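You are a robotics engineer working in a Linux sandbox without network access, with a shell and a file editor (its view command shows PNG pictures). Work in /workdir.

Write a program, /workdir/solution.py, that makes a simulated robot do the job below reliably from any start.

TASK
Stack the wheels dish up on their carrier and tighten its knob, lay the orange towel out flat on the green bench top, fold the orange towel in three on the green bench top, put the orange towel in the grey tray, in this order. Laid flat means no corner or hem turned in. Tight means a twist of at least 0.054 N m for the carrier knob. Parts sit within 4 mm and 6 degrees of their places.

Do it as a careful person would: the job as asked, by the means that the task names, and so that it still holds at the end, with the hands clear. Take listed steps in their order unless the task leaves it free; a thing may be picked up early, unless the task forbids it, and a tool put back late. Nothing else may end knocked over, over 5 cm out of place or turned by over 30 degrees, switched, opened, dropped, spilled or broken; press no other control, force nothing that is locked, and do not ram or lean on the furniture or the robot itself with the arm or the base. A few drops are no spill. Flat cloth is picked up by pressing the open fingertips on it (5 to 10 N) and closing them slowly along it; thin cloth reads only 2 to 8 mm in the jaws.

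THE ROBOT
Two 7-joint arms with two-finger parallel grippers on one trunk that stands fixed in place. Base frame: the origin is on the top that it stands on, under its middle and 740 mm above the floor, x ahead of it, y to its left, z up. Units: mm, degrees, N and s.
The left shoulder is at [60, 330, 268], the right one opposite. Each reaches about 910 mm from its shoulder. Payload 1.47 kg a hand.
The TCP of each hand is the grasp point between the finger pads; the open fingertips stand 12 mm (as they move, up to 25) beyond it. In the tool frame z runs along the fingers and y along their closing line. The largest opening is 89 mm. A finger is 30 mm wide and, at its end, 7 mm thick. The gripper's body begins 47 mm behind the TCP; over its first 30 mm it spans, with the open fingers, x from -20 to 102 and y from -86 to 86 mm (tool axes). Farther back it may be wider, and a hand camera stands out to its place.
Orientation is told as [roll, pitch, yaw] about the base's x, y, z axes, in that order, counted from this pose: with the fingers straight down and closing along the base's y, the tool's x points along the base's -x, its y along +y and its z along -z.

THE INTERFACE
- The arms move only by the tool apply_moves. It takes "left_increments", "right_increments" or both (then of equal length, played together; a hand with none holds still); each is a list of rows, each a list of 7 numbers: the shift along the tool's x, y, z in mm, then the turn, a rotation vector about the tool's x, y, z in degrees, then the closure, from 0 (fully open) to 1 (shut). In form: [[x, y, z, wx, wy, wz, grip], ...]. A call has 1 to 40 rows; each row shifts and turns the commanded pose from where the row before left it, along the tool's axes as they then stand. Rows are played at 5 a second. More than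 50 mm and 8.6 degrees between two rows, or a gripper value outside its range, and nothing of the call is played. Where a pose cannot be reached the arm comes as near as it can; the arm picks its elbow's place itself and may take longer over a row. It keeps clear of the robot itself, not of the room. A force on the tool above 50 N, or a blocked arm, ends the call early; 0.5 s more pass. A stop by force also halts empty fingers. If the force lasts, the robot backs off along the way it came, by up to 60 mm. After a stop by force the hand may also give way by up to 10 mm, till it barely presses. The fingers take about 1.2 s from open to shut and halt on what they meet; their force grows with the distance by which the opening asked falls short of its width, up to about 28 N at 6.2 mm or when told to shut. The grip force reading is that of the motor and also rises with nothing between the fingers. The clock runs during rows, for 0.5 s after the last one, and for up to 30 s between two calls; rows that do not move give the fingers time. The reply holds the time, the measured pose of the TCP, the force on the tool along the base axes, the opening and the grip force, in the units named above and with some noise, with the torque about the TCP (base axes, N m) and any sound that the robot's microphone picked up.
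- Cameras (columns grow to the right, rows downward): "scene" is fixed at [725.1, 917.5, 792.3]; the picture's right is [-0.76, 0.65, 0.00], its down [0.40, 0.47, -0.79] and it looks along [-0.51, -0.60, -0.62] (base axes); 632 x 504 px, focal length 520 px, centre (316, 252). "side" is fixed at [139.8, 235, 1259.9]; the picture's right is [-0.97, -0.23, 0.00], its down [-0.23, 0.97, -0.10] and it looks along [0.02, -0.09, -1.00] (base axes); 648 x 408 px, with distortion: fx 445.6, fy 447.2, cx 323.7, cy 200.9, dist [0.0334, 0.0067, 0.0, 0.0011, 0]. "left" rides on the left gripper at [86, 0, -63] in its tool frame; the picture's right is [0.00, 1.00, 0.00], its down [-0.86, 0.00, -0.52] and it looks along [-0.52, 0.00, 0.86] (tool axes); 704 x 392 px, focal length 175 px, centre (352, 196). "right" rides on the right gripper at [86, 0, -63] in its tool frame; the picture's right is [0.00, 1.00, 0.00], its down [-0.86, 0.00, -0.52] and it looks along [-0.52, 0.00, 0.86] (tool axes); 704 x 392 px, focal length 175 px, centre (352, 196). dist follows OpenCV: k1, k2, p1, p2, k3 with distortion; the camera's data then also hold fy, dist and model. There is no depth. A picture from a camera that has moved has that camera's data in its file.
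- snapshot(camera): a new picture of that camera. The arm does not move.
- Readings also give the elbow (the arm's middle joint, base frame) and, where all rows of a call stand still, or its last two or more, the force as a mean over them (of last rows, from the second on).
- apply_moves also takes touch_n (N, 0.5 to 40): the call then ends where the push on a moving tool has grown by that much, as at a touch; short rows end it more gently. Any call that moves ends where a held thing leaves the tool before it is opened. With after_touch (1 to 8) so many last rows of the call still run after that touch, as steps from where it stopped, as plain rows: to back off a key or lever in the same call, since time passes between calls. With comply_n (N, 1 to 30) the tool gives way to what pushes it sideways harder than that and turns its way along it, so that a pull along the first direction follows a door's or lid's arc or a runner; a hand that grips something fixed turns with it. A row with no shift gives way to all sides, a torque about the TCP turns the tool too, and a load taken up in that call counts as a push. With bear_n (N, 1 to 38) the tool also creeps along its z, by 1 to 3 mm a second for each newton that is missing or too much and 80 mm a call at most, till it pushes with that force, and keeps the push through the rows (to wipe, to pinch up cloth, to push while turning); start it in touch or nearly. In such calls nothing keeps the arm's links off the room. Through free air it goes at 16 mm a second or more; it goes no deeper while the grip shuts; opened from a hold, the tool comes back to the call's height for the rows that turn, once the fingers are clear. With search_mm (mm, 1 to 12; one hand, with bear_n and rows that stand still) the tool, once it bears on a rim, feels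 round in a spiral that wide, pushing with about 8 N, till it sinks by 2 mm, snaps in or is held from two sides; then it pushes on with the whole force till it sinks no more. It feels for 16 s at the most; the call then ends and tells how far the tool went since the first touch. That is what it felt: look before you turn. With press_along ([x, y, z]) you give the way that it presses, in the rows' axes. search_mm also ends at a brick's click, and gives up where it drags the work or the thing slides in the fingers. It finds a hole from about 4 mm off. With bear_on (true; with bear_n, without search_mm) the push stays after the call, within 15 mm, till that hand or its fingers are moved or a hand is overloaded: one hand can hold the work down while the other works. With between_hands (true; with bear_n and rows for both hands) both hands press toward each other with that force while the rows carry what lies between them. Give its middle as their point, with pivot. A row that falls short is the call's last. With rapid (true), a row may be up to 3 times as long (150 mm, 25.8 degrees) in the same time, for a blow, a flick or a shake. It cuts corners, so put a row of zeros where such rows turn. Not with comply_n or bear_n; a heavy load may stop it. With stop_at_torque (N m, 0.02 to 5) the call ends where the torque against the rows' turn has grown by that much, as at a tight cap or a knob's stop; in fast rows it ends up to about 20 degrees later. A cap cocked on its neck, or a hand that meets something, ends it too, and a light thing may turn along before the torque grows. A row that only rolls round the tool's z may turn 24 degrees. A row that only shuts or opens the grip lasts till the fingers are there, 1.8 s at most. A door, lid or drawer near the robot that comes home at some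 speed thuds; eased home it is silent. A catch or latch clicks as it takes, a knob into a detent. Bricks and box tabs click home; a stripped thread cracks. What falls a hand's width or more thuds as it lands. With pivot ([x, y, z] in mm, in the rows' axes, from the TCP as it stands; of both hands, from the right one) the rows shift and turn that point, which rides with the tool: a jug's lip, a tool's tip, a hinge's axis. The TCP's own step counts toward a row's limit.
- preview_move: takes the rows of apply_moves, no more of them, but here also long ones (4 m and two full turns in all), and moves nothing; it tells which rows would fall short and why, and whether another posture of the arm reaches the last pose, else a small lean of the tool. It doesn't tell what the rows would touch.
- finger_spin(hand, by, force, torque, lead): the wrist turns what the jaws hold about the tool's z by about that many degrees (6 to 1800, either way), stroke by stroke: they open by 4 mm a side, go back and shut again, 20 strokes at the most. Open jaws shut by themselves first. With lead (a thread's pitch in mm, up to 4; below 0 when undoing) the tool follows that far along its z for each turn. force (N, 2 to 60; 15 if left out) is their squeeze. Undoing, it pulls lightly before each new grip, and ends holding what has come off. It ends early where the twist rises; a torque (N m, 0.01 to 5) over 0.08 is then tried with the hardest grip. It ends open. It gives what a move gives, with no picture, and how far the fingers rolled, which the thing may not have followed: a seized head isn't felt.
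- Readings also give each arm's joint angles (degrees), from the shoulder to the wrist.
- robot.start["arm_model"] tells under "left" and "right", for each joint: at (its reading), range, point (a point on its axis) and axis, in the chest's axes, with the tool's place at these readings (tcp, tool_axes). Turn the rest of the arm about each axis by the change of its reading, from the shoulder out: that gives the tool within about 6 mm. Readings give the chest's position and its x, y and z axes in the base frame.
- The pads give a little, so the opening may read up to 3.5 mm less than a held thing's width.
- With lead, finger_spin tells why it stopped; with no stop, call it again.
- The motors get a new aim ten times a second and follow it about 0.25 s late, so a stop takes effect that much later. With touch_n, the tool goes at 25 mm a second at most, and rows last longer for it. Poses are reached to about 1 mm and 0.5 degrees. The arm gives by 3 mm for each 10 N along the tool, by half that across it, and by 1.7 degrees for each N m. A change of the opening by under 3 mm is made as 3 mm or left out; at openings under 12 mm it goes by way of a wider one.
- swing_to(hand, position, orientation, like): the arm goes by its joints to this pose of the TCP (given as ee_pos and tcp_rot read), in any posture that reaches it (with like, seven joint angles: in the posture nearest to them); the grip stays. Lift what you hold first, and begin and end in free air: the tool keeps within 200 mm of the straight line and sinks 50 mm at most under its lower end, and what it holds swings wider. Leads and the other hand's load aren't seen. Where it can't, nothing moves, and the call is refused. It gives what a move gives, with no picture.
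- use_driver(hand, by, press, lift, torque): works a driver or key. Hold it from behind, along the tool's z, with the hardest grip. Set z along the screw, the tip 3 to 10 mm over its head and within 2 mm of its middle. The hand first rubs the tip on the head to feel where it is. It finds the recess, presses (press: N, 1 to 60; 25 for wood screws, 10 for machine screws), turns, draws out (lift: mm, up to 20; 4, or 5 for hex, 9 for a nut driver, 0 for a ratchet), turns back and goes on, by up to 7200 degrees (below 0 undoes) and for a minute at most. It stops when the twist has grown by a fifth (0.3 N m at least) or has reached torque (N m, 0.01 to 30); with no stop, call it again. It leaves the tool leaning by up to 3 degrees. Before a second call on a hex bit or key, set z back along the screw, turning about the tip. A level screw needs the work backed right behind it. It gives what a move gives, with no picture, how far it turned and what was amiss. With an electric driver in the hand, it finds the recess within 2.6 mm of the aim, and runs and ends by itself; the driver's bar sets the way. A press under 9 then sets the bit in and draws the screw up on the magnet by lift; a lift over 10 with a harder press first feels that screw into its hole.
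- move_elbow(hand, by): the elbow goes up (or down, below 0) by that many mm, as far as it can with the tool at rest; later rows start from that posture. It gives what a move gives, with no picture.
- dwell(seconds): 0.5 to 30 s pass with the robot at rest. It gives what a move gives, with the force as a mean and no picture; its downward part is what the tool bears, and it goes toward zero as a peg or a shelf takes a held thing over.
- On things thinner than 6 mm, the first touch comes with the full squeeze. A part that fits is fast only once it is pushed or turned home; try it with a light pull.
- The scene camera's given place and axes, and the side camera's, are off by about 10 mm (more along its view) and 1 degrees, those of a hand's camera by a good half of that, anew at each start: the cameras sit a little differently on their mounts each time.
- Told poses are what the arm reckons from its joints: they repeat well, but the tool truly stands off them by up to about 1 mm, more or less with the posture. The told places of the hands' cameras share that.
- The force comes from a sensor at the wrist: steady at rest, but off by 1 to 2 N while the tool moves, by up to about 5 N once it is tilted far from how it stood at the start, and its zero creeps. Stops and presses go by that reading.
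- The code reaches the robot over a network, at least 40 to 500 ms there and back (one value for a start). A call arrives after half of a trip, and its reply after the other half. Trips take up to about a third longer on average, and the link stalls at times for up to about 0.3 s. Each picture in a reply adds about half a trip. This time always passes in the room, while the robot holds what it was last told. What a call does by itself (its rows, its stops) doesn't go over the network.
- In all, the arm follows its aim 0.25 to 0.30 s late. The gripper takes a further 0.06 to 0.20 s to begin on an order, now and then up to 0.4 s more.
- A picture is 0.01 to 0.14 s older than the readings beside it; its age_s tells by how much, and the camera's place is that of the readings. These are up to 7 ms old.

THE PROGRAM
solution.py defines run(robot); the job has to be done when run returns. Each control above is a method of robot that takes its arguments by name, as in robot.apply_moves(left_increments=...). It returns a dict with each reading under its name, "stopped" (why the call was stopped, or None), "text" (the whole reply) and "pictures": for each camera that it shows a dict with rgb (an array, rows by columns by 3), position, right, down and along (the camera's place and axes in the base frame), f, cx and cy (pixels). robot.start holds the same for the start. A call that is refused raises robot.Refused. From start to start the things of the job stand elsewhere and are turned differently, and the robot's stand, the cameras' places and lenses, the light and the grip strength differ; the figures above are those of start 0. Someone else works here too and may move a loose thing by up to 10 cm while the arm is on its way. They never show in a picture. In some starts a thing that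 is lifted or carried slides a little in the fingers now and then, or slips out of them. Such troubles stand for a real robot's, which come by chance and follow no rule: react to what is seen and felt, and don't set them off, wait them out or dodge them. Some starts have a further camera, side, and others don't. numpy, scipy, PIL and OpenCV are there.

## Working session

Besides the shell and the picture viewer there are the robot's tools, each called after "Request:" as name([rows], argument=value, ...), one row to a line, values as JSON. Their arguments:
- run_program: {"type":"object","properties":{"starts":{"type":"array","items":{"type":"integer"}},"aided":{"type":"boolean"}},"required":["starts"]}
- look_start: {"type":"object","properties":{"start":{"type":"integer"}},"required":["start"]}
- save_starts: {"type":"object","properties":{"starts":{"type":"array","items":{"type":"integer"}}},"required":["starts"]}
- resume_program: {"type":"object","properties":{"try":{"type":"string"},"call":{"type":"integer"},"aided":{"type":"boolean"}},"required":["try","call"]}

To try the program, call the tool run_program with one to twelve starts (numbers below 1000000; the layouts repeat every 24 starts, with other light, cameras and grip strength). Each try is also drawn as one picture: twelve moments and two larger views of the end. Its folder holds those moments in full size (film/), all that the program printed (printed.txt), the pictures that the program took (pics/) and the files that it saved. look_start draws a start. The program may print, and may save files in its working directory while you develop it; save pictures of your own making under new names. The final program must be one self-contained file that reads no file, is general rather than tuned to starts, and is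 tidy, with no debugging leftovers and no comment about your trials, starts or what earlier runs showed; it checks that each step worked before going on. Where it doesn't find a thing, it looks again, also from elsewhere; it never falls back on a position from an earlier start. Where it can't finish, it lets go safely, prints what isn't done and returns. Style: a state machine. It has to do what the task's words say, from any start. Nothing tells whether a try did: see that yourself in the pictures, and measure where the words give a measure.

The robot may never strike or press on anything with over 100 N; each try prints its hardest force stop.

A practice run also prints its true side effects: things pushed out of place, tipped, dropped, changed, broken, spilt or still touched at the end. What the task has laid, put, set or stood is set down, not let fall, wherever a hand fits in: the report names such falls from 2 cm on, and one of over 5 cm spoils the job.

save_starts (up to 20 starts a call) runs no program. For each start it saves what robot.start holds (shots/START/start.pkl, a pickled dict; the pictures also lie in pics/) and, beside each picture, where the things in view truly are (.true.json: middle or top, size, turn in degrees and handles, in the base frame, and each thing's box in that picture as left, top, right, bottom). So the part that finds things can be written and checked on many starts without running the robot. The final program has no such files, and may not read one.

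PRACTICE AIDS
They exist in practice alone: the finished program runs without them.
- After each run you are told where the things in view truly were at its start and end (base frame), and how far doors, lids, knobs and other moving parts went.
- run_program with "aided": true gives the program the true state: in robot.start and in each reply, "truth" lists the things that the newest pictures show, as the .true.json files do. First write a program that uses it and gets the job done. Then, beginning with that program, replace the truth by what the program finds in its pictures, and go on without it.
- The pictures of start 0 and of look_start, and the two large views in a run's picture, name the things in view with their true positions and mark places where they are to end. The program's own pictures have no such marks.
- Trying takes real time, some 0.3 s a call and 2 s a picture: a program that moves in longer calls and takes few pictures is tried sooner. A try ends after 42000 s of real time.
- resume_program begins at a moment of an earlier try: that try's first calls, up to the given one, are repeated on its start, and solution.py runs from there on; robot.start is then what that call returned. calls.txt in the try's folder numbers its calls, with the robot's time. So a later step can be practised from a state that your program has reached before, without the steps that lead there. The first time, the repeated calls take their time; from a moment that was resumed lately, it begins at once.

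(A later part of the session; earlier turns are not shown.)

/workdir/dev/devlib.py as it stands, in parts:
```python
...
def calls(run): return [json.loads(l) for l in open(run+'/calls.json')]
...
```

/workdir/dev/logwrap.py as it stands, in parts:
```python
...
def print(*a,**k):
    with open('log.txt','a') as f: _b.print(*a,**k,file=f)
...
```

```bash
cd /workdir; cat dev/story.py dev/show.py dev/at.py dev/logwrap.py; python3 dev/story.py 008 17 3
```

```text
"""one line per towel op, with the truth at the next look: story.py RUN starts"""
import sys,re; sys.path.insert(0,'/workdir/dev')
from devlib import *
def nums(s): return ' '.join(str(round(float(x))) for x in re.findall(r'-?\d+\.?\d*',s))
for s in sys.argv[2:]:
    run=f'/workdir/runs/{sys.argv[1]}_start{s}'; C=calls(run); TR={c['n']:t for c in C if c['name']=='snapshot' for t in c['r'].get('truth') or [] if t['name']=='orange towel'}
    L=open(run+'/log.txt').read().splitlines(); marks=[(i,m[1],int(m[2]),float(m[3])) for i,l in enumerate(L) for m in [re.match(r'DEV ([A-Z_]+) (\d+) ([\d.]+)',l)] if m]+[(len(L),'END',10**6,0)]
    print('\n==',s,end=''); on=False
    for (i,name,n,t),(j,_,n2,_) in zip(marks,marks[1:]):
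        on|='TOWEL' in name; body=L[i+1:j]
        if not on:
            for l in body:
                if not l.startswith('DEV'): print('\n  !!',n,l[:110],end='')
            continue
        if name.startswith('CHECK'):
            k=[k for k in TR if n<k<=n2]
            if k: T=TR[k[-1]]; c=np.array(T['own_corners'])[:,:2]; print(f" => #{k[0]} {T['lies_open']} z{T['top_z']:.0f}",nums(str(np.linalg.norm(c-np.roll(c,-1,0),axis=1))),end='')
        elif name not in('LAY_TOWEL','SURVEY','FREE_HANDS'): print(f'\n {name[:4]}#{n} t{t:.0f}',end='')
        last=[l for l in body if l.startswith('DEV outline')][-1:]
        for l in body:
            w=l.split()
            if not l.startswith('DEV'): print(' !!',l[:70],end='')
            elif l in last: print(' |',' '.join(nums(l).split()[3:6]),end='')
            elif w[1]=='flat': print(' |',' '.join(nums(l).split()[:6]),end='')
            elif w[1]=='site': print(' span',nums(l).split()[3],end='')
            elif w[1] in('side','drag','fold'): print('',*w[2:],end='')
            elif w[1]=='widths' and (name[0]!='L' or min(eval(l[11:]))<1.2): print(' w',np.round(eval(l[11:]),1),end='')
            elif w[2:3]==['moved']: print(' MOVED',w[1],end='')
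print()
import sys; sys.path.insert(0,'/workdir/dev')
from devlib import *
run=glob.glob('/workdir/runs/'+sys.argv[1])[0]; a,b=int(sys.argv[2]),int(sys.argv[3]); hs=sys.argv[4] if len(sys.argv)>4 else 'lr'; J='j' in hs
I=lambda v:'['+' '.join('%.0f'%x for x in v)+']'
F=lambda v:'['+' '.join('%.1f'%x for x in v)+']'
for c in calls(run):
    if not a<=c['n']<=b: continue
    r=c['r']; kw={k:(len(v) if 'incr' in k else v) for k,v in c['kw'].items()}; kw=' '.join(f"{k.replace('_increments','')}={v}" for k,v in kw.items())
    if c['name']=='snapshot':
        print(c['n'],'snap',kw,[ (t['name'][-7:],I(t['centre']),t.get('tilt'),t.get('yaw')) for t in r.get('truth',[]) if 'centre' in t and 'tray' not in t['name'] and 'towel' not in t['name']] if 't' in hs else '',
              [([I(p) for p in t['own_corners']],t['lies_open'],t['top_z']) for t in r.get('truth',[]) if 'towel' in t['name']] if 'c' in hs else ''); continue
    o=f"{c['n']} t={r['clock']:.0f} {c['name'][:6]} {kw}"
    for h in('left','right'):
        if h[0] in hs and (h in kw or c['name']!='apply_moves'): o+=f" |{h[0]} {F(r[h+'_ee_pos'])} {I(r[h+'_tcp_rot'])} w{r[h+'_gripper_width']}"+(f" J{I(r[h+'_joint angles'])} E{I(r[h+'_elbow'])}" if J else f" F{F(r[h+'_contact_force'])} Tz{r[h+'_wrist_torque'][2]} g{r[h+'_finger_force']:.0f}")
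    print(o,(r['stopped'] or '')[:70], '; '.join(l[:200] for l in r['text'].split('\n') if not l.startswith(('left_','right_','chest','clock','stopped','hardest','stops so')) and 'joints allow' not in l))
"""crop round the towel at given calls: at.py RUN start:call ... (env Z size, W mm, C cols)"""
import sys,re; sys.path.insert(0,'/workdir/dev')
from devlib import *
S=load(); ims=[]; Z=int(os.environ.get('Z',370)); W=int(os.environ.get('W',330))
for a in sys.argv[2:]:
    s,n=a.split(':'); run=glob.glob(f'/workdir/runs/{sys.argv[1]}_start{s}')[0]
    f,cam,last,tr,n=[x for x in shots(run) if x[4]>=int(n[:-1])][0] if n[-1]=='+' else [x for x in shots(run) if x[4]<=int(n)][-1]; t=[x for x in tr or [] if x['name']=='orange towel'][0]
    v=S.View(pic(f)); c=np.array(t['centre']); p=v.project(c); sc=Z/(W*v.focal[0]/np.linalg.norm(c-v.position))
    im=cv2.warpAffine(cv2.imread(f),np.array([[sc,0,Z/2-sc*p[0]],[0,sc,Z/2-sc*p[1]]]),(Z,Z),flags=cv2.INTER_CUBIC)
    for j,q in enumerate(t['own_corners']): u=(v.project(np.array(q))-p)*sc+Z/2; cv2.circle(im,(int(u[0]),int(u[1])),2,(255,0,0),-1); cv2.putText(im,f'{j}z{q[2]:.0f}',(int(u[0])-13,int(u[1])-6),0,.4,(0,0,0))
    cv2.putText(im,f"{s} #{n} {t['lies_open']} z{t['top_z']:.0f}",(4,14),0,.5,(255,255,255)); ims.append(im)
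cv2.imwrite('/workdir/tmp/a.png',grid(ims,int(os.environ.get('C',4))))

import os as _os, json as _json, time as _time, builtins as _b
_t0=_time.time()
def print(*a,**k):
    with open('log.txt','a') as f: _b.print(*a,**k,file=f)
class _Logged:
    def __init__(s,r): s._r=r; s.start=r.start; s.Refused=r.Refused; s.truth=r.start.get('truth'); s.n=0; s._w('start',{},r.start)
    def _w(s,name,kw,r):
        if r.get('truth'): s.truth=r['truth']
        with open('calls.json','a') as f: f.write(_json.dumps(dict(n=s.n,name=name,kw=kw,wall=round(_time.time()-_t0,1),r={k:v for k,v in r.items() if k!='pictures'}),default=lambda o:o.tolist())+'\n')
    def __getattr__(s,name):
        fn=getattr(s._r,name)
        def call(**kw):
            s.n+=1; r=fn(**kw); s._w(name,kw,r); return r
        return call
_run=run
def run(robot):
    try: _run(_Logged(robot))
    except Exception:
        import traceback; print(traceback.format_exc()); raise

== 17 => #161 0.35 z60 104 262 201 105 | 223 220 34
 LIFT#161 t356 span 224 same 5 => #197 0.98 z11 252 344 246 352 | 353 255 96 | 248 248 0 3 348 341
 SMOO#201 t445 185 45.0 -4 => #212 0.99 z8 257 351 246 355 | 353 255 96 | 252 247 0 2 352 348
 SMOO#216 t480 186 15.0 -7 => #231 0.99 z8 257 351 246 355 | 355 257 97 | 252 247 0 2 352 350
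 FOLD#235 t514 186 0 220 169 V2 0 [0, 0] w [2.7 2.7] w [2.7 2.7] => #261 0.64 z19 256 123 242 115 | 265 222 61
 FOLD#261 t564 364 -17 227 156 V2 1 [0, 30] w [2.7 2.3] w [2.7 2. ] => #276 0.33 z20 245 68 243 71 | 264 114 31
 LIFT#276 t595 span 237 same 5 => #296 0.32 z26 244 24 217 90 | 267 144 31
 LIFT#298 t654 span 238 same 185 => #308 0.68 z21 241 186 248 134 | 273 257 68
 LIFT#310 t713 span 207 same 5 => #322 0.95 z16 244 315 242 346 | 346 262 94 | 256 254 0 11 338 316
 SMOO#326 t767 183 45.0 -4 => #335 1.0 z9 245 337 248 352 | 354 259 97 | 257 247 0 2 349 335
 SMOO#339 t792 184 30.0 -3 => #351 1.0 z9 244 336 249 351 | 354 259 97 | 255 248 0 2 345 336
 SMOO#355 t821 183 10.0 -10
 LIFT#355 t821 span 227 same 5 => #377 0.97 z15 243 322 251 342 | 344 263 95 | 255 266 0 3 336 319
 SMOO#381 t891 185 45.0 -4 => #393 1.0 z9 244 336 254 349 | 352 260 97 | 256 253 0 0 346 335
 FOLD#397 t921 184 0 227 169 V0 0 [0, 0] w [3.1 3.5] w [2.7 2.7] => #412 0.63 z20 243 86 252 103 | 260 216 59
 FOLD#412 t959 366 -6 223 150 V0 1 [-15, 0] w [2.7 3.1] w [2.7 2.3] => #427 0.27 z31 239 19 255 40 | 264 90 24
 LIFT#427 t997 span 240 same 185 => #442 0.36 z29 240 75 228 97 | 265 161 35 !! Not done: lay the towel out flat, fold the towel in three, put the tow
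== 3 => #155 0.42 z48 76 256 182 135 | 269 203 41
 LIFT#155 t330 span 183 same 75 => #169 0.82 z22 248 313 169 344 | 344 243 81
 LIFT#169 t389 span 225 same 255 => #181 0.99 z12 251 350 253 345 | 354 256 97 | 250 253 0 2 347 341
 SMOO#187 t448 432 45.0 -3 => #196 1.0 z12 251 353 257 353 | 356 259 98 | 256 251 0 1 350 349
 FOLD#200 t482 72 0 230 183 V4 0 [0, 0] w [2.4 2.9] w [2.4 2.9] !! CHECK_TOWEL: the right arm fell short of its goal !! SURVEY: stopped in row 1 (left hand): the arm was blocked (hand on the !! SURVEY: stopped in row 2 (right hand): the force on the tool passed it !! SURVEY: stopped in row 3 (right hand): the force on the tool passed it => #252 0.63 z34 230 154 256 133 MOVED tray | 257 218 59
 FOLD#252 t566 254 0 232 166 V4 1 [0, 0] w [2.  2.9] w [2.  2.9] => #267 0.33 z22 241 58 230 87 | 267 113 30
 LIFT#267 t594 w [ 0.  11.2] => #274 0.33 z22 244 57 240 86 | 266 114 31
 LIFT#274 t613 w [ 0.  11.7] => #282 0.32 z21 244 57 241 81 | 268 114 31
 LIFT#282 t637 span 222 same 180 => #294 0.29 z26 231 71 225 41 | 266 125 27
 LIFT#296 t691 span 239 same 0 => #318 0.58 z-717 246 238 240 123 !! CHECK_TOWEL: the towel is not where it was !! CHECK_TOWEL: the towel is not in view !! CHECK_TOWEL: the towel is not in view !! CHECK_TOWEL: the towel is not in view !! CHECK_TOWEL: the towel is not in view !! CHECK_TOWEL: the towel is not in view !! CHECK_TOWEL: the towel is not in view !! CHECK_TOWEL: the towel is not in view !! CHECK_TOWEL: the towel is not in view !! Not done: lay the towel out flat, fold the towel in three, put the tow
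```

```bash
cd /workdir; python3 dev/show.py 008_start17 425 450 lr | cut -c1-330; echo; python3 dev/show.py 008_start3 296 320 lrc | cut -c1-300; grep -n "site" runs/008_start3/log.txt
```

```text
425 t=993 apply_ left=10 right=10 |l [336.5 121.4 112.3] [0 -0 -100] w12.9 F[0.0 -0.7 -0.1] Tz0.0 g0 |r [352.6 -103.3 111.6] [-0 -0 96] w12.5 F[-0.7 -0.6 -0.2] Tz0.01 g0  
426 t=997 apply_ right=12 left=12 rapid=True |l [241.3 -0.5 246.3] [0 -0 -99] w12.9 F[0.1 -0.4 0.0] Tz-0.01 g0 |r [358.0 -640.0 238.9] [0 0 134] w12.5 F[-0.4 -0.6 0.1] Tz0.01 g0  
427 snap camera=left  
428 t=1002 apply_ left=12 right=12 rapid=True |l [259.6 130.2 86.2] [0 -22 104] w33.5 F[-0.7 -1.3 -0.2] Tz-0.06 g0 |r [272.5 -101.3 84.3] [-0 -0 100] w33.5 F[-0.4 -0.6 0.0] Tz0.01 g0  
429 snap camera=left  
430 t=1006 apply_ left=9 right=9 |l [262.9 125.9 30.2] [-1 -22 105] w35.1 F[1.5 0.5 12.8] Tz-0.02 g2 |r [272.9 -100.3 27.6] [-1 0 100] w33.9 F[0.2 -1.6 7.0] Tz-0.02 g1  
431 t=1007 apply_ left=1 right=1 |l [262.4 126.2 30.2] [-0 -22 105] w34.7 F[1.0 -1.8 7.0] Tz-0.04 g1 |r [272.9 -100.4 27.6] [-1 0 100] w33.9 F[0.3 -1.4 7.1] Tz-0.02 g1  
432 t=1014 apply_ left=5 right=5 |l [261.7 125.6 32.7] [-0 -22 105] w3.5 F[-2.0 -0.3 17.5] Tz-0.07 g10 |r [273.9 -98.8 29.1] [-0 -0 100] w12.1 F[0.5 0.8 9.9] Tz-0.04 g22  
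433 t=1017 apply_ left=3 right=3 |l [258.8 128.1 80.6] [-2 -5 108] w2.3 F[0.0 -0.8 -0.3] Tz-0.02 g6 |r [271.5 -94.0 81.3] [0 0 93] w10.9 F[-0.7 -0.4 0.0] Tz0.0 g19  
434 t=1018 move_e hand=left by=250 |l [259.3 128.1 81.1] [-2 -6 108] w2.3 F[-0.3 -0.4 -0.7] Tz-0.02 g6 |r [271.4 -94.3 81.0] [0 0 93] w10.9 F[-0.7 -0.4 -0.1] Tz0.0 g19  left hand out of reach, approached as far as the arm can: row 1
435 t=1020 apply_ left=4 right=4 |l [262.6 129.9 160.7] [0 0 108] w2.3 F[0.2 -0.3 -0.4] Tz-0.03 g6 |r [275.2 -94.4 160.6] [0 0 93] w10.9 F[-0.7 -0.3 -0.1] Tz-0.02 g19  
436 t=1022 move_e hand=left by=250 |l [262.7 130.3 160.8] [0 0 108] w2.3 F[-0.2 -0.5 -0.5] Tz-0.02 g6 |r [275.5 -94.3 160.5] [0 0 93] w10.9 F[-0.5 -0.6 0.0] Tz0.0 g19  left hand out of reach, approached as far as the arm can: row 1
437 t=1025 apply_ left=11 right=11 |l [283.5 129.7 391.1] [0 0 108] w2.3 F[-0.1 -0.5 0.0] Tz-0.01 g6 |r [297.7 -93.8 390.7] [0 0 93] w10.9 F[-0.6 -0.4 -0.4] Tz0.0 g19  
438 t=1027 apply_ left=22 right=22 touch_n=2.0 |l [282.5 139.5 391.0] [0 0 108] w2.7 F[0.0 -2.6 -0.3] Tz-0.03 g6 |r [297.8 -104.1 390.7] [0 0 93] w10.9 F[-0.6 1.6 0.0] Tz0.0 g19 stopped in row 5 (left hand): the force on the tool changed by as much 
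439 t=1046 apply_ left=40 right=40 |l [130.6 105.2 29.4] [-0 0 110] w2.7 F[0.7 -1.3 1.7] Tz-0.01 g6 |r [158.3 -132.6 31.7] [11 -2 95] w10.9 F[1.4 0.2 8.0] Tz-0.02 g19  
440 t=1051 apply_ left=5 right=5 |l [130.0 103.9 98.7] [-0 0 110] w33.5 F[0.0 -0.5 0.1] Tz-0.01 g0 |r [156.4 -134.8 98.1] [12 -1 95] w33.5 F[-0.5 -0.2 0.1] Tz-0.02 g0  
441 t=1055 apply_ left=16 right=16 rapid=True |l [360.4 639.1 240.8] [0 0 -134] w33.5 F[0.1 -0.5 0.2] Tz0.0 g0 |r [315.8 0.1 245.6] [0 0 97] w33.5 F[-0.5 -0.5 0.0] Tz0.0 g0  
442 snap camera=right  
443 t=1058 apply_ right=5 rapid=True |r [211.2 -15.6 300.6] [0 0 177] w33.5 F[-0.7 -0.4 0.0] Tz0.0 g0  
444 snap camera=right  
445 t=1061 apply_ left=2 |l [360.6 638.8 240.7] [0 0 -134] w57.7 F[-0.1 -0.4 -0.1] Tz-0.01 g0  
446 t=1062 apply_ right=2 |r [211.6 -15.3 300.7] [0 0 177] w57.7 F[-0.6 -0.4 0.1] Tz0.0 g0  
447 t=1066 apply_ right=13 rapid=True |r [359.1 -639.5 240.4] [-0 -0 134] w57.7 F[-0.5 -0.1 0.1] Tz0.01 g0  

296 snap camera=right  [(['[286 -57 5]', '[287 174 7]', '[217 160 16]', '[245 -63 9]'], 0.29, 26.0)]
297 t=695 apply_ left=10 right=10 rapid=True |l [304.8 174.1 84.6] [-0 0 -70] w34.3 F[0.2 0.5 0.3] Tz-0.01 g0 |r [302.5 -54.6 83.7] [-0 -0 90] w34.1 F[0.9 0.4 -0.2] Tz0.01 g0  
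298 snap camera=left  [(['[286 -57 5]', '[287 174 7]', '[217 160 16]', '[245 -63 9]'], 0.29, 26.0)]
299 t=698 apply_ left=9 right=9 |l [306.9 172.5 27.8] [-0 -0 -70] w35.2 F[-1.9 1.4 8.7] Tz-0.03 g2 |r [301.4 -53.6 27.9] [0 -0 91] w34.3 F[-0.3 0.5 6.6] Tz0.01 g1  
300 t=699 apply_ left=1 right=1 |l [307.7 172.2 28.1] [-0 -0 -70] w35.2 F[-1.9 0.7 8.9] Tz-0.03 g2 |r [301.4 -53.6 27.9] [0 -0 91] w34.3 F[0.0 0.5 6.7] Tz0.01 g1  
301 t=700 apply_ left=1 right=1 |l [307.7 172.5 28.4] [0 -0 -70] w34.8 F[-0.5 -0.4 6.2] Tz0.01 g1 |r [301.4 -53.6 27.9] [0 -0 91] w34.3 F[0.1 0.5 6.9] Tz0.01 g1  
302 t=708 apply_ left=5 right=5 |l [308.2 172.3 29.0] [0 -0 -70] w6.8 F[1.8 -0.2 6.4] Tz0.0 g11 |r [301.9 -53.1 28.7] [-0 -0 90] w4.4 F[0.6 -0.2 8.7] Tz0.01 g5  
303 t=713 apply_ left=19 right=19 |l [279.3 165.7 390.6] [0 -0 -91] w4.8 F[-0.2 0.2 -0.4] Tz0.01 g6 |r [273.9 -49.3 390.4] [0 0 104] w3.3 F[1.0 0.8 -0.7] Tz0.0 g2  
304 t=715 apply_ left=11 right=11 touch_n=2.0 |l [279.2 179.9 390.8] [-0 -0 -91] w4.8 F[0.0 -0.5 -0.2] Tz0.01 g6 |r [273.0 -62.7 391.4] [0 0 104] w3.3 F[1.1 1.5 -0.4] Tz0.01 g2 stopped in row 7 (right hand): the force on the tool changed by as muc 
305 t=722 apply_ left=2 right=2 |l [270.0 176.6 405.2] [0 -0 -91] w4.8 F[0.2 0.3 -0.2] Tz0.01 g6 |r [264.9 -62.4 405.0] [0 0 104] w3.3 F[1.0 0.8 -0.5] Tz0.01 g2  
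306 t=723 move_e hand=left by=250 |l [270.1 176.6 405.0] [-0 -0 -91] w4.8 F[0.0 0.3 -0.3] Tz0.01 g6 |r [265.0 -62.3 404.8] [0 0 104] w3.3 F[1.0 0.8 -0.7] Tz0.01 g2  left hand out of reach, approached as far as the arm can: row 1
307 t=724 apply_ left=1 right=1 |l [254.2 174.8 404.9] [0 0 -91] w4.8 F[0.2 0.3 -0.2] Tz0.0 g6 |r [250.3 -63.5 404.7] [0 0 104] w3.3 F[0.9 0.7 -0.6] Tz0.0 g2  
308 t=726 move_e hand=left by=250 |l [254.5 174.9 404.9] [0 0 -91] w4.8 F[0.1 0.2 0.0] Tz0.0 g6 |r [250.4 -63.4 404.7] [0 0 104] w3.3 F[1.0 0.8 -0.7] Tz0.0 g2  left hand out of reach, approached as far as the arm can: row 1
309 t=727 apply_ left=1 right=1 |l [238.5 173.5 404.6] [0 0 -91] w4.8 F[0.1 0.7 0.3] Tz0.01 g6 |r [236.3 -65.4 404.1] [0 0 104] w3.3 F[0.8 0.8 -0.5] Tz0.01 g2  
310 t=728 move_e hand=left by=250 |l [238.7 173.4 404.8] [0 0 -91] w4.8 F[0.1 0.5 -0.1] Tz0.0 g6 |r [236.5 -65.3 404.3] [0 0 104] w3.3 F[1.1 0.8 -0.4] Tz0.01 g2  left hand out of reach, approached as far as the arm can: row 1
311 t=729 apply_ left=1 right=1 |l [222.6 171.9 404.4] [0 0 -91] w4.8 F[0.3 0.6 -0.1] Tz0.0 g6 |r [221.7 -66.6 405.1] [0 0 104] w3.3 F[1.0 0.6 -0.5] Tz0.0 g2  
312 t=730 move_e hand=left by=250 |l [222.9 171.9 404.6] [0 0 -91] w4.8 F[0.2 0.6 -0.2] Tz0.01 g6 |r [221.9 -66.6 405.1] [0 0 104] w3.3 F[1.0 0.7 -0.5] Tz0.0 g2  left hand out of reach, approached as far as the arm can: row 1
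313 t=731 apply_ left=1 right=1 |l [207.4 170.8 404.1] [0 0 -91] w4.8 F[0.0 0.4 0.1] Tz0.0 g6 |r [207.5 -68.7 404.7] [0 0 105] w3.3 F[1.0 0.7 -0.5] Tz0.01 g2  
314 t=732 move_e hand=left by=250 |l [207.8 171.0 404.9] [0 0 -91] w4.8 F[0.1 0.2 0.0] Tz0.01 g6 |r [207.5 -68.7 404.9] [0 0 105] w3.3 F[1.0 0.8 -0.5] Tz0.01 g3  left hand out of reach, approached as far as the arm can: row 1
315 t=739 apply_ left=29 right=29 |l [586.8 168.0 29.9] [0 -0 -90] w4.8 F[-0.1 0.5 -0.2] Tz0.01 g6 |r [587.0 -69.3 29.2] [0 -0 105] w3.3 F[1.0 0.8 -0.5] Tz0.0 g2  
316 t=742 apply_ left=5 right=5 |l [586.3 168.2 98.6] [0 -0 -90] w34.1 F[-0.3 0.6 0.0] Tz-0.01 g0 |r [586.1 -69.0 99.3] [-0 -0 105] w34.1 F[0.7 0.7 -0.9] Tz0.02 g0  
317 t=745 apply_ right=13 left=13 rapid=True |l [414.5 49.0 245.6] [0 0 -91] w34.1 F[0.1 0.7 0.2] Tz-0.01 g0 |r [358.8 -640.4 240.5] [-0 0 134] w34.1 F[0.9 0.8 -0.6] Tz0.02 g0  
318 snap camera=left  [(['[577 26 -724]', '[454 239 -739]', '[671 141 -733]', '[613 -92 -739]'], 0.58, -717.0)]
319 t=748 apply_ left=2 |l [414.8 49.4 245.5] [0 0 -91] w58.1 F[0.1 0.6 0.1] Tz-0.01 g0  
320 t=750 apply_ right=2 |r [359.6 -639.7 240.7] [-0 0 134] w58.1 F[1.1 0.9 -0.8] Tz0.02 g0  
43:DEV site [330. -30.  75. 183.]
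54:DEV site [330. -30.  75. 225.]
116:DEV site [415.  50.   0. 222.]
127:DEV site [415.  50.   0. 239.]
```

```bash
cd /workdir; cat dev/devlib.py; python3 - <<'E'
import sys; sys.path.insert(0,'dev')
from devlib import *
C=calls('runs/008_start17')
last=None
for c in C:
    r=c['r']
    for l in r['text'].split('\n'):
        if l.startswith('hardest') and l!=last: print(c['n'],l[:200]); last=l
    for t in r.get('truth') or []:
        if 'tray' in t['name']: print(c['n'],{k:v for k,v in t.items() if k in('centre','yaw','tilt','top')})
E
ls runs/008_start17; tail -5 runs/008_start17/printed.txt
```

```text
import sys,glob,json,os,pickle,numpy as np,cv2
np.set_printoptions(precision=1,suppress=True,linewidth=200)
def load():
    import types
    m=types.ModuleType('sol'); sys.modules['sol']=m
    for f in sorted(glob.glob('/workdir/src/[a-z]_*.py')): exec(compile(open(f).read(),f,'exec'),m.__dict__)
    return m
def pic(f):
    d=json.load(open(f[:-4]+'.json')); d={k:(np.array(v) if isinstance(v,list) else v) for k,v in d.items()}; d['rgb']=cv2.imread(f)[:,:,::-1].copy(); return d
def calls(run): return [json.loads(l) for l in open(run+'/calls.json')]
def shots(run):
    """(file, camera, last reading, truth, call number) for each snapshot of a run"""
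    fs=[f for f in sorted(glob.glob(run+'/pics/*.png'),key=lambda f:int(os.path.basename(f).split('_')[0])) if '/000_' not in f]; out=[];k=0
    for c in calls(run):
        if 'left_ee_pos' in c['r']: last=c['r']
        if c['name']=='snapshot' and k<len(fs):
            out.append((fs[k],c['kw']['camera'],last,c['r'].get('truth'),c['n'])); k+=1
    return out
def layout(s):
    th={}
    for f in glob.glob(f'/workdir/shots/{s}/pics/*.true.json'):
        for t in json.load(open(f))['things']:
            t.pop('box',None); th[json.dumps(t)]=t
    return list(th.values())
def grid(ims,cols):
    H=max(i.shape[0] for i in ims);W=max(i.shape[1] for i in ims)
    M=np.zeros((-(-len(ims)//cols)*H,cols*W,3),np.uint8)
    for k,i in enumerate(ims): M[k//cols*H:k//cols*H+i.shape[0],k%cols*W:k%cols*W+i.shape[1]]=i
    return M
0 {'top': [329.0, -264.0, 4.0], 'yaw': 96.0}
0 {'centre': [329.0, -264.0, 13.0], 'yaw': 96.0, 'tilt': 0}
1 {'top': [329.0, -264.0, 4.0], 'yaw': 96.0}
1 {'centre': [329.0, -264.0, 13.0], 'yaw': 96.0, 'tilt': 0}
2 {'top': [329.0, -264.0, 4.0], 'yaw': 96.0}
2 {'centre': [329.0, -264.0, 13.0], 'yaw': 96.0, 'tilt': 0}
3 {'top': [329.0, -264.0, 4.0], 'yaw': 96.0}
3 {'centre': [329.0, -264.0, 13.0], 'yaw': 96.0, 'tilt': 0}
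4 {'top': [329.0, -264.0, 4.0], 'yaw': 96.0}
4 {'centre': [329.0, -264.0, 13.0], 'yaw': 96.0, 'tilt': 0}
5 {'top': [329.0, -264.0, 4.0], 'yaw': 96.0}
5 {'centre': [329.0, -264.0, 13.0], 'yaw': 96.0, 'tilt': 0}
6 {'top': [329.0, -264.0, 4.0], 'yaw': 96.0}
6 {'centre': [329.0, -264.0, 13.0], 'yaw': 96.0, 'tilt': 0}
7 {'top': [329.0, -264.0, 4.0], 'yaw': 96.0}
8 {'top': [329.0, -264.0, 4.0], 'yaw': 96.0}
9 {'top': [329.0, -264.0, 4.0], 'yaw': 96.0}
10 {'top': [329.0, -264.0, 4.0], 'yaw': 96.0}
11 {'top': [329.0, -264.0, 4.0], 'yaw': 96.0}
12 {'top': [329.0, -264.0, 4.0], 'yaw': 96.0}
13 {'top': [329.0, -264.0, 4.0], 'yaw': 96.0}
14 {'top': [329.0, -264.0, 4.0], 'yaw': 96.0}
15 {'top': [329.0, -264.0, 4.0], 'yaw': 96.0}
15 {'centre': [329.0, -264.0, 13.0], 'yaw': 96.0, 'tilt': 0}
16 {'top': [329.0, -264.0, 4.0], 'yaw': 96.0}
16 {'centre': [329.0, -264.0, 13.0], 'yaw': 96.0, 'tilt': 0}
17 {'top': [329.0, -264.0, 4.0], 'yaw': 96.0}
17 {'centre': [329.0, -264.0, 13.0], 'yaw': 96.0, 'tilt': 0}
18 {'top': [329.0, -264.0, 4.0], 'yaw': 96.0}
18 {'centre': [329.0, -264.0, 13.0], 'yaw': 96.0, 'tilt': 0}
19 {'top': [329.0, -264.0, 4.0], 'yaw': 96.0}
19 {'centre': [329.0, -264.0, 13.0], 'yaw': 96.0, 'tilt': 0}
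20 {'top': [329.0, -264.0, 4.0], 'yaw': 96.0}
20 {'centre': [329.0, -264.0, 13.0], 'yaw': 96.0, 'tilt': 0}
21 {'top': [329.0, -264.0, 4.0], 'yaw': 96.0}
21 {'centre': [329.0, -264.0, 13.0], 'yaw': 96.0, 'tilt': 0}
22 {'top': [329.0, -264.0, 4.0], 'yaw': 96.0}
22 {'centre': [329.0, -264.0, 13.0], 'yaw': 96.0, 'tilt': 0}
23 {'top': [329.0, -264.0, 4.0], 'yaw': 96.0}
23 {'centre': [329.0, -264.0, 13.0], 'yaw': 96.0, 'tilt': 0}
24 {'top': [329.0, -264.0, 4.0], 'yaw': 96.0}
25 {'top': [329.0, -264.0, 4.0], 'yaw': 96.0}
26 {'top': [329.0, -264.0, 4.0], 'yaw': 96.0}
27 {'top': [329.0, -264.0, 4.0], 'yaw': 96.0}
28 {'top': [329.0, -264.0, 4.0], 'yaw': 96.0}
29 {'top': [329.0, -264.0, 4.0], 'yaw': 96.0}
30 {'top': [329.0, -264.0, 4.0], 'yaw': 96.0}
31 {'top': [329.0, -264.0, 4.0], 'yaw': 96.0}
32 {'top': [329.0, -264.0, 4.0], 'yaw': 96.0}
33 {'top': [329.0, -264.0, 4.0], 'yaw': 96.0}
34 {'top': [329.0, -264.0, 4.0], 'yaw': 96.0}
35 {'top': [329.0, -264.0, 4.0], 'yaw': 96.0}
36 {'top': [329.0, -264.0, 4.0], 'yaw': 96.0}
37 {'top': [329.0, -264.0, 4.0], 'yaw': 96.0}
38 {'top': [329.0, -264.0, 4.0], 'yaw': 96.0}
39 {'top': [329.0, -264.0, 4.0], 'yaw': 96.0}
40 {'top': [329.0, -264.0, 4.0], 'yaw': 96.0}
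41 {'top': [329.0, -264.0, 4.0], 'yaw': 96.0}
42 {'top': [329.0, -264.0, 4.0], 'yaw': 96.0}
43 {'top': [329.0, -264.0, 4.0], 'yaw': 96.0}
44 {'top': [329.0, -264.0, 4.0], 'yaw': 96.0}
45 {'top': [329.0, -264.0, 4.0], 'yaw': 96.0}
46 {'top': [329.0, -264.0, 4.0], 'yaw': 96.0}
47 {'top': [329.0, -264.0, 4.0], 'yaw': 96.0}
48 {'top': [329.0, -264.0, 4.0], 'yaw': 96.0}
49 {'top': [329.0, -264.0, 4.0], 'yaw': 96.0}
50 {'top': [329.0, -264.0, 4.0], 'yaw': 96.0}
51 {'top': [329.0, -264.0, 4.0], 'yaw': 96.0}
52 {'top': [329.0, -264.0, 4.0], 'yaw': 96.0}
53 {'top': [329.0, -264.0, 4.0], 'yaw': 96.0}
54 {'top': [329.0, -264.0, 4.0], 'yaw': 96.0}
55 {'top': [329.0, -264.0, 4.0], 'yaw': 96.0}
56 {'top': [329.0, -264.0, 4.0], 'yaw': 96.0}
57 {'top': [329.0, -264.0, 4.0], 'yaw': 96.0}
58 {'top': [329.0, -264.0, 4.0], 'yaw': 96.0}
59 {'top': [329.0, -264.0, 4.0], 'yaw': 96.0}
60 {'top': [329.0, -264.0, 4.0], 'yaw': 96.0}
61 {'top': [329.0, -264.0, 4.0], 'yaw': 96.0}
61 {'centre': [329.0, -264.0, 13.0], 'yaw': 96.0, 'tilt': 0}
62 {'top': [329.0, -264.0, 4.0], 'yaw': 96.0}
62 {'centre': [329.0, -264.0, 13.0], 'yaw': 96.0, 'tilt': 0}
63 {'top': [329.0, -264.0, 4.0], 'yaw': 96.0}
63 {'centre': [329.0, -264.0, 13.0], 'yaw': 96.0, 'tilt': 0}
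64 {'top': [329.0, -264.0, 4.0], 'yaw': 96.0}
64 {'centre': [329.0, -264.0, 13.0], 'yaw': 96.0, 'tilt': 0}
65 {'top': [329.0, -264.0, 4.0], 'yaw': 96.0}
65 {'centre': [329.0, -264.0, 13.0], 'yaw': 96.0, 'tilt': 0}
66 {'top': [329.0, -264.0, 4.0], 'yaw': 96.0}
66 {'centre': [329.0, -264.0, 13.0], 'yaw': 96.0, 'tilt': 0}
67 {'top': [329.0, -264.0, 4.0], 'yaw': 96.0}
67 {'centre': [329.0, -264.0, 13.0], 'yaw': 96.0, 'tilt': 0}
68 {'top': [329.0, -264.0, 4.0], 'yaw': 96.0}
68 {'centre': [329.0, -264.0, 13.0], 'yaw': 96.0, 'tilt': 0}
69 {'top': [329.0, -264.0, 4.0], 'yaw': 96.0}
69 {'centre': [329.0, -264.0, 13.0], 'yaw': 96.0, 'tilt': 0}
70 {'top': [329.0, -264.0, 4.0], 'yaw': 96.0}
70 {'centre': [329.0, -264.0, 13.0], 'yaw': 96.0, 'tilt': 0}
71 {'top': [329.0, -264.0, 4.0], 'yaw': 96.0}
71 {'centre': [329.0, -264.0, 13.0], 'yaw': 96.0, 'tilt': 0}
72 {'top': [329.0, -264.0, 4.0], 'yaw': 96.0}
72 {'centre': [329.0, -264.0, 13.0], 'yaw': 96.0, 'tilt': 0}
73 {'top': [329.0, -264.0, 4.0], 'yaw': 96.0}
73 {'centre': [329.0, -264.0, 13.0], 'yaw': 96.0, 'tilt': 0}
74 {'top': [329.0, -264.0, 4.0], 'yaw': 96.0}
74 {'centre': [329.0, -264.0, 13.0], 'yaw': 96.0, 'tilt': 0}
75 {'top': [329.0, -264.0, 4.0], 'yaw': 96.0}
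75 {'centre': [329.0, -264.0, 13.0], 'yaw': 96.0, 'tilt': 0}
76 {'top': [329.0, -264.0, 4.0], 'yaw': 96.0}
76 {'centre': [329.0, -264.0, 13.0], 'yaw': 96.0, 'tilt': 0}
77 {'top': [329.0, -264.0, 4.0], 'yaw': 96.0}
77 {'centre': [329.0, -264.0, 13.0], 'yaw': 96.0, 'tilt': 0}
78 {'top': [329.0, -264.0, 4.0], 'yaw': 96.0}
78 {'centre': [329.0, -264.0, 13.0], 'yaw': 96.0, 'tilt': 0}
79 {'top': [329.0, -264.0, 4.0], 'yaw': 96.0}
79 {'centre': [329.0, -264.0, 13.0], 'yaw': 96.0, 'tilt': 0}
80 {'top': [329.0, -264.0, 4.0], 'yaw': 96.0}
80 {'centre': [329.0, -264.0, 13.0], 'yaw': 96.0, 'tilt': 0}
81 {'top': [329.0, -264.0, 4.0], 'yaw': 96.0}
81 {'centre': [329.0, -264.0, 13.0], 'yaw': 96.0, 'tilt': 0}
82 {'top': [329.0, -264.0, 4.0], 'yaw': 96.0}
82 {'centre': [329.0, -264.0, 13.0], 'yaw': 96.0, 'tilt': 0}
83 {'top': [329.0, -264.0, 4.0], 'yaw': 96.0}
83 {'centre': [329.0, -264.0, 13.0], 'yaw': 96.0, 'tilt': 0}
84 {'top': [329.0, -264.0, 4.0], 'yaw': 96.0}
84 {'centre': [329.0, -264.0, 13.0], 'yaw': 96.0, 'tilt': 0}
85 {'top': [329.0, -264.0, 4.0], 'yaw': 96.0}
85 {'centre': [329.0, -264.0, 13.0], 'yaw': 96.0, 'tilt': 0}
86 {'top': [329.0, -264.0, 4.0], 'yaw': 96.0}
86 {'centre': [329.0, -264.0, 13.0], 'yaw': 96.0, 'tilt': 0}
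87 {'top': [329.0, -264.0, 4.0], 'yaw': 96.0}
87 {'centre': [329.0, -264.0, 13.0], 'yaw': 96.0, 'tilt': 0}
88 {'top': [329.0, -264.0, 4.0], 'yaw': 96.0}
88 {'centre': [329.0, -264.0, 13.0], 'yaw': 96.0, 'tilt': 0}
89 {'top': [329.0, -264.0, 4.0], 'yaw': 96.0}
89 {'centre': [329.0, -264.0, 13.0], 'yaw': 96.0, 'tilt': 0}
90 {'top': [329.0, -264.0, 4.0], 'yaw': 96.0}
90 {'centre': [329.0, -264.0, 13.0], 'yaw': 96.0, 'tilt': 0}
91 {'top': [329.0, -264.0, 4.0], 'yaw': 96.0}
91 {'centre': [329.0, -264.0, 13.0], 'yaw': 96.0, 'tilt': 0}
92 {'top': [329.0, -264.0, 4.0], 'yaw': 96.0}
92 {'centre': [329.0, -264.0, 13.0], 'yaw': 96.0, 'tilt': 0}
93 {'top': [329.0, -264.0, 4.0], 'yaw': 96.0}
93 {'centre': [329.0, -264.0, 13.0], 'yaw': 96.0, 'tilt': 0}
94 {'top': [329.0, -264.0, 4.0], 'yaw': 96.0}
94 {'centre': [329.0, -264.0, 13.0], 'yaw': 96.0, 'tilt': 0}
95 {'top': [329.0, -264.0, 4.0], 'yaw': 96.0}
95 {'centre': [329.0, -264.0, 13.0], 'yaw': 96.0, 'tilt': 0}
96 {'top': [329.0, -264.0, 4.0], 'yaw': 96.0}
96 {'centre': [329.0, -264.0, 13.0], 'yaw': 96.0, 'tilt': 0}
97 {'top': [329.0, -264.0, 4.0], 'yaw': 96.0}
97 {'centre': [329.0, -264.0, 13.0], 'yaw': 96.0, 'tilt': 0}
98 {'top': [329.0, -264.0, 4.0], 'yaw': 96.0}
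98 {'centre': [329.0, -264.0, 13.0], 'yaw': 96.0, 'tilt': 0}
99 {'top': [329.0, -264.0, 4.0], 'yaw': 96.0}
99 {'centre': [329.0, -264.0, 13.0], 'yaw': 96.0, 'tilt': 0}
100 {'top': [329.0, -264.0, 4.0], 'yaw': 96.0}
100 {'centre': [329.0, -264.0, 13.0], 'yaw': 96.0, 'tilt': 0}
101 {'top': [329.0, -264.0, 4.0], 'yaw': 96.0}
101 {'centre': [329.0, -264.0, 13.0], 'yaw': 96.0, 'tilt': 0}
102 {'top': [329.0, -264.0, 4.0], 'yaw': 96.0}
102 {'centre': [329.0, -264.0, 13.0], 'yaw': 96.0, 'tilt': 0}
103 {'top': [329.0, -264.0, 4.0], 'yaw': 96.0}
103 {'centre': [329.0, -264.0, 13.0], 'yaw': 96.0, 'tilt': 0}
104 {'top': [329.0, -264.0, 4.0], 'yaw': 96.0}
104 {'centre': [329.0, -264.0, 13.0], 'yaw': 96.0, 'tilt': 0}
105 {'top': [329.0, -264.0, 4.0], 'yaw': 96.0}
105 {'centre': [329.0, -264.0, 13.0], 'yaw': 96.0, 'tilt': 0}
106 {'top': [329.0, -264.0, 4.0], 'yaw': 96.0}
106 {'centre': [329.0, -264.0, 13.0], 'yaw': 96.0, 'tilt': 0}
107 {'top': [329.0, -264.0, 4.0], 'yaw': 96.0}
107 {'centre': [329.0, -264.0, 13.0], 'yaw': 96.0, 'tilt': 0}
108 {'top': [329.0, -264.0, 4.0], 'yaw': 96.0}
108 {'centre': [329.0, -264.0, 13.0], 'yaw': 96.0, 'tilt': 0}
109 {'top': [329.0, -264.0, 4.0], 'yaw': 96.0}
109 {'centre': [329.0, -264.0, 13.0], 'yaw': 96.0, 'tilt': 0}
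110 {'top': [329.0, -264.0, 4.0], 'yaw': 96.0}
110 {'centre': [329.0, -264.0, 13.0], 'yaw': 96.0, 'tilt': 0}
111 {'top': [329.0, -264.0, 4.0], 'yaw': 96.0}
111 {'centre': [329.0, -264.0, 13.0], 'yaw': 96.0, 'tilt': 0}
112 {'top': [329.0, -264.0, 4.0], 'yaw': 96.0}
112 {'centre': [329.0, -264.0, 13.0], 'yaw': 96.0, 'tilt': 0}
113 {'top': [329.0, -264.0, 4.0], 'yaw': 96.0}
113 {'centre': [329.0, -264.0, 13.0], 'yaw': 96.0, 'tilt': 0}
114 {'top': [329.0, -264.0, 4.0], 'yaw': 96.0}
115 {'top': [329.0, -264.0, 4.0], 'yaw': 96.0}
116 {'top': [329.0, -264.0, 4.0], 'yaw': 96.0}
117 {'top': [329.0, -264.0, 4.0], 'yaw': 96.0}
118 {'top': [329.0, -264.0, 4.0], 'yaw': 96.0}
119 {'top': [329.0, -264.0, 4.0], 'yaw': 96.0}
120 {'top': [329.0, -264.0, 4.0], 'yaw': 96.0}
121 {'top': [329.0, -264.0, 4.0], 'yaw': 96.0}
122 {'top': [329.0, -264.0, 4.0], 'yaw': 96.0}
123 {'top': [329.0, -264.0, 4.0], 'yaw': 96.0}
124 {'top': [329.0, -264.0, 4.0], 'yaw': 96.0}
125 {'top': [329.0, -264.0, 4.0], 'yaw': 96.0}
126 {'top': [329.0, -264.0, 4.0], 'yaw': 96.0}
127 {'top': [329.0, -264.0, 4.0], 'yaw': 96.0}
128 {'top': [329.0, -264.0, 4.0], 'yaw': 96.0}
129 {'top': [329.0, -264.0, 4.0], 'yaw': 96.0}
130 {'top': [329.0, -264.0, 4.0], 'yaw': 96.0}
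131 {'top': [329.0, -264.0, 4.0], 'yaw': 96.0}
132 {'top': [329.0, -264.0, 4.0], 'yaw': 96.0}
133 {'top': [329.0, -264.0, 4.0], 'yaw': 96.0}
134 {'top': [329.0, -264.0, 4.0], 'yaw': 96.0}
135 {'top': [329.0, -264.0, 4.0], 'yaw': 96.0}
136 {'top': [329.0, -264.0, 4.0], 'yaw': 96.0}
137 {'top': [329.0, -264.0, 4.0], 'yaw': 96.0}
138 {'top': [329.0, -264.0, 4.0], 'yaw': 96.0}
139 {'top': [329.0, -264.0, 4.0], 'yaw': 96.0}
140 {'top': [329.0, -264.0, 4.0], 'yaw': 96.0}
141 {'top': [329.0, -264.0, 4.0], 'yaw': 96.0}
142 {'top': [329.0, -264.0, 4.0], 'yaw': 96.0}
143 {'top': [329.0, -264.0, 4.0], 'yaw': 96.0}
144 {'top': [329.0, -264.0, 4.0], 'yaw': 96.0}
145 {'top': [329.0, -264.0, 4.0], 'yaw': 96.0}
146 {'top': [329.0, -264.0, 4.0], 'yaw': 96.0}
147 {'top': [329.0, -264.0, 4.0], 'yaw': 96.0}
148 {'top': [329.0, -264.0, 4.0], 'yaw': 96.0}
149 {'top': [329.0, -264.0, 4.0], 'yaw': 96.0}
150 {'top': [329.0, -264.0, 4.0], 'yaw': 96.0}
151 {'top': [329.0, -264.0, 4.0], 'yaw': 96.0}
152 {'top': [329.0, -264.0, 4.0], 'yaw': 96.0}
153 {'top': [329.0, -264.0, 4.0], 'yaw': 96.0}
154 {'top': [329.0, -264.0, 4.0], 'yaw': 96.0}
155 {'top': [329.0, -264.0, 4.0], 'yaw': 96.0}
156 {'top': [329.0, -264.0, 4.0], 'yaw': 96.0}
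157 {'top': [329.0, -264.0, 4.0], 'yaw': 96.0}
158 {'top': [329.0, -264.0, 4.0], 'yaw': 96.0}
159 {'top': [329.0, -264.0, 4.0], 'yaw': 96.0}
160 {'top': [329.0, -264.0, 4.0], 'yaw': 96.0}
160 {'centre': [329.0, -264.0, 13.0], 'yaw': 96.0, 'tilt': 0}
161 {'top': [329.0, -264.0, 4.0], 'yaw': 96.0}
161 {'centre': [329.0, -264.0, 13.0], 'yaw': 96.0, 'tilt': 0}
162 {'top': [329.0, -264.0, 4.0], 'yaw': 96.0}
162 {'centre': [329.0, -264.0, 13.0], 'yaw': 96.0, 'tilt': 0}
163 {'top': [329.0, -264.0, 4.0], 'yaw': 96.0}
163 {'centre': [329.0, -264.0, 13.0], 'yaw': 96.0, 'tilt': 0}
164 {'top': [329.0, -264.0, 4.0], 'yaw': 96.0}
164 {'centre': [329.0, -264.0, 13.0], 'yaw': 96.0, 'tilt': 0}
165 {'top': [329.0, -264.0, 4.0], 'yaw': 96.0}
165 {'centre': [329.0, -264.0, 13.0], 'yaw': 96.0, 'tilt': 0}
166 {'top': [329.0, -264.0, 4.0], 'yaw': 96.0}
166 {'centre': [329.0, -264.0, 13.0], 'yaw': 96.0, 'tilt': 0}
167 {'top': [329.0, -264.0, 4.0], 'yaw': 96.0}
167 {'centre': [329.0, -264.0, 13.0], 'yaw': 96.0, 'tilt': 0}
168 {'top': [329.0, -264.0, 4.0], 'yaw': 96.0}
168 {'centre': [329.0, -264.0, 13.0], 'yaw': 96.0, 'tilt': 0}
169 {'top': [329.0, -264.0, 4.0], 'yaw': 96.0}
169 {'centre': [329.0, -264.0, 13.0], 'yaw': 96.0, 'tilt': 0}
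170 {'top': [329.0, -264.0, 4.0], 'yaw': 96.0}
170 {'centre': [329.0, -264.0, 13.0], 'yaw': 96.0, 'tilt': 0}
171 {'top': [329.0, -264.0, 4.0], 'yaw': 96.0}
171 {'centre': [329.0, -264.0, 13.0], 'yaw': 96.0, 'tilt': 0}
172 {'top': [329.0, -264.0, 4.0], 'yaw': 96.0}
172 {'centre': [329.0, -264.0, 13.0], 'yaw': 96.0, 'tilt': 0}
173 {'top': [329.0, -264.0, 4.0], 'yaw': 96.0}
173 {'centre': [329.0, -264.0, 13.0], 'yaw': 96.0, 'tilt': 0}
174 {'top': [329.0, -264.0, 4.0], 'yaw': 96.0}
174 {'centre': [329.0, -264.0, 12.0], 'yaw': 96.0, 'tilt': 0}
175 {'top': [329.0, -264.0, 4.0], 'yaw': 96.0}
175 {'centre': [329.0, -264.0, 12.0], 'yaw': 96.0, 'tilt': 0}
176 {'top': [354.0, -267.0, 4.0], 'yaw': 109.0}
176 {'centre': [354.0, -267.0, 12.0], 'yaw': 109.0, 'tilt': 0}
177 {'top': [319.0, -196.0, 347.0], 'yaw': 133.0}
177 {'centre': [322.0, -196.0, 355.0], 'yaw': 133.0, 'tilt': 18}
178 {'top': [304.0, -222.0, 346.0], 'yaw': 133.0}
178 {'centre': [307.0, -222.0, 354.0], 'yaw': 133.0, 'tilt': 18}
179 {'top': [306.0, -221.0, 359.0], 'yaw': 134.0}
179 {'centre': [308.0, -221.0, 367.0], 'yaw': 134.0, 'tilt': 12}
180 {'top': [307.0, -222.0, 358.0], 'yaw': 134.0}
180 {'centre': [308.0, -221.0, 367.0], 'yaw': 134.0, 'tilt': 12}
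181 {'top': [307.0, -221.0, 370.0], 'yaw': 134.0}
181 {'centre': [308.0, -220.0, 378.0], 'yaw': 134.0, 'tilt': 7}
182 {'top': [307.0, -221.0, 370.0], 'yaw': 134.0}
182 {'centre': [308.0, -220.0, 378.0], 'yaw': 134.0, 'tilt': 7}
183 {'top': [302.0, -218.0, 373.0], 'yaw': 136.0}
183 {'centre': [302.0, -218.0, 382.0], 'yaw': 136.0, 'tilt': 7}
184 {'top': [301.0, -218.0, 373.0], 'yaw': 136.0}
184 {'centre': [302.0, -218.0, 382.0], 'yaw': 136.0, 'tilt': 7}
185 {'top': [295.0, -216.0, 377.0], 'yaw': 138.0}
185 {'centre': [296.0, -215.0, 385.0], 'yaw': 138.0, 'tilt': 7}
186 {'top': [295.0, -216.0, 377.0], 'yaw': 138.0}
186 {'centre': [296.0, -215.0, 385.0], 'yaw': 138.0, 'tilt': 7}
187 {'top': [287.0, -212.0, 378.0], 'yaw': 142.0}
187 {'centre': [287.0, -211.0, 386.0], 'yaw': 142.0, 'tilt': 7}
188 {'top': [287.0, -211.0, 378.0], 'yaw': 142.0}
188 {'centre': [288.0, -211.0, 386.0], 'yaw': 142.0, 'tilt': 7}
189 {'top': [225.0, -172.0, 376.0], 'yaw': 163.0}
189 {'centre': [225.0, -171.0, 385.0], 'yaw': 163.0, 'tilt': 7}
190 {'top': [225.0, -172.0, 376.0], 'yaw': 163.0}
190 {'centre': [225.0, -171.0, 385.0], 'yaw': 163.0, 'tilt': 7}
191 {'top': [204.0, -155.0, 351.0], 'yaw': 170.0}
191 {'centre': [204.0, -154.0, 359.0], 'yaw': 170.0, 'tilt': 8}
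192 {'top': [204.0, -155.0, 351.0], 'yaw': 170.0}
192 {'centre': [204.0, -154.0, 359.0], 'yaw': 170.0, 'tilt': 7}
193 {'top': [592.0, -124.0, 3.0], 'yaw': 170.0}
193 {'centre': [592.0, -124.0, 11.0], 'yaw': 170.0, 'tilt': 1}
201 {'top': [748.0, -164.0, -719.0], 'yaw': 6.0}
202 {'top': [748.0, -164.0, -719.0], 'yaw': 6.0}
298 {'top': [748.0, -164.0, -719.0], 'yaw': 6.0}
299 {'top': [748.0, -164.0, -719.0], 'yaw': 6.0}
300 {'top': [748.0, -164.0, -719.0], 'yaw': 6.0}
301 {'top': [748.0, -164.0, -719.0], 'yaw': 6.0}
302 {'top': [748.0, -164.0, -719.0], 'yaw': 6.0}
303 {'top': [748.0, -164.0, -719.0], 'yaw': 6.0}
304 {'top': [748.0, -164.0, -719.0], 'yaw': 6.0}
305 {'top': [748.0, -164.0, -719.0], 'yaw': 6.0}
306 {'top': [748.0, -164.0, -719.0], 'yaw': 6.0}
307 {'top': [748.0, -164.0, -719.0], 'yaw': 6.0}
326 {'top': [748.0, -164.0, -719.0], 'yaw': 6.0}
327 {'top': [748.0, -164.0, -719.0], 'yaw': 6.0}
339 {'top': [748.0, -164.0, -719.0], 'yaw': 6.0}
340 {'top': [748.0, -164.0, -719.0], 'yaw': 6.0}
341 {'top': [748.0, -164.0, -719.0], 'yaw': 6.0}
342 {'top': [748.0, -164.0, -719.0], 'yaw': 6.0}
343 {'top': [748.0, -164.0, -719.0], 'yaw': 6.0}
344 {'top': [748.0, -164.0, -719.0], 'yaw': 6.0}
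345 {'top': [748.0, -164.0, -719.0], 'yaw': 6.0}
346 {'top': [748.0, -164.0, -719.0], 'yaw': 6.0}
347 {'top': [748.0, -164.0, -719.0], 'yaw': 6.0}
348 {'top': [748.0, -164.0, -719.0], 'yaw': 6.0}
349 {'top': [748.0, -164.0, -719.0], 'yaw': 6.0}
350 {'top': [748.0, -164.0, -719.0], 'yaw': 6.0}
381 {'top': [748.0, -164.0, -719.0], 'yaw': 6.0}
382 {'top': [748.0, -164.0, -719.0], 'yaw': 6.0}
397 {'top': [748.0, -164.0, -719.0], 'yaw': 6.0}
398 {'top': [748.0, -164.0, -719.0], 'yaw': 6.0}
399 {'top': [748.0, -164.0, -719.0], 'yaw': 6.0}
400 {'top': [748.0, -164.0, -719.0], 'yaw': 6.0}
401 {'top': [748.0, -164.0, -719.0], 'yaw': 6.0}
402 {'top': [748.0, -164.0, -719.0], 'yaw': 6.0}
403 {'top': [748.0, -164.0, -719.0], 'yaw': 6.0}
calls.json
calls.txt
film
film.png
log.txt
pics
printed.txt
solution.py
```

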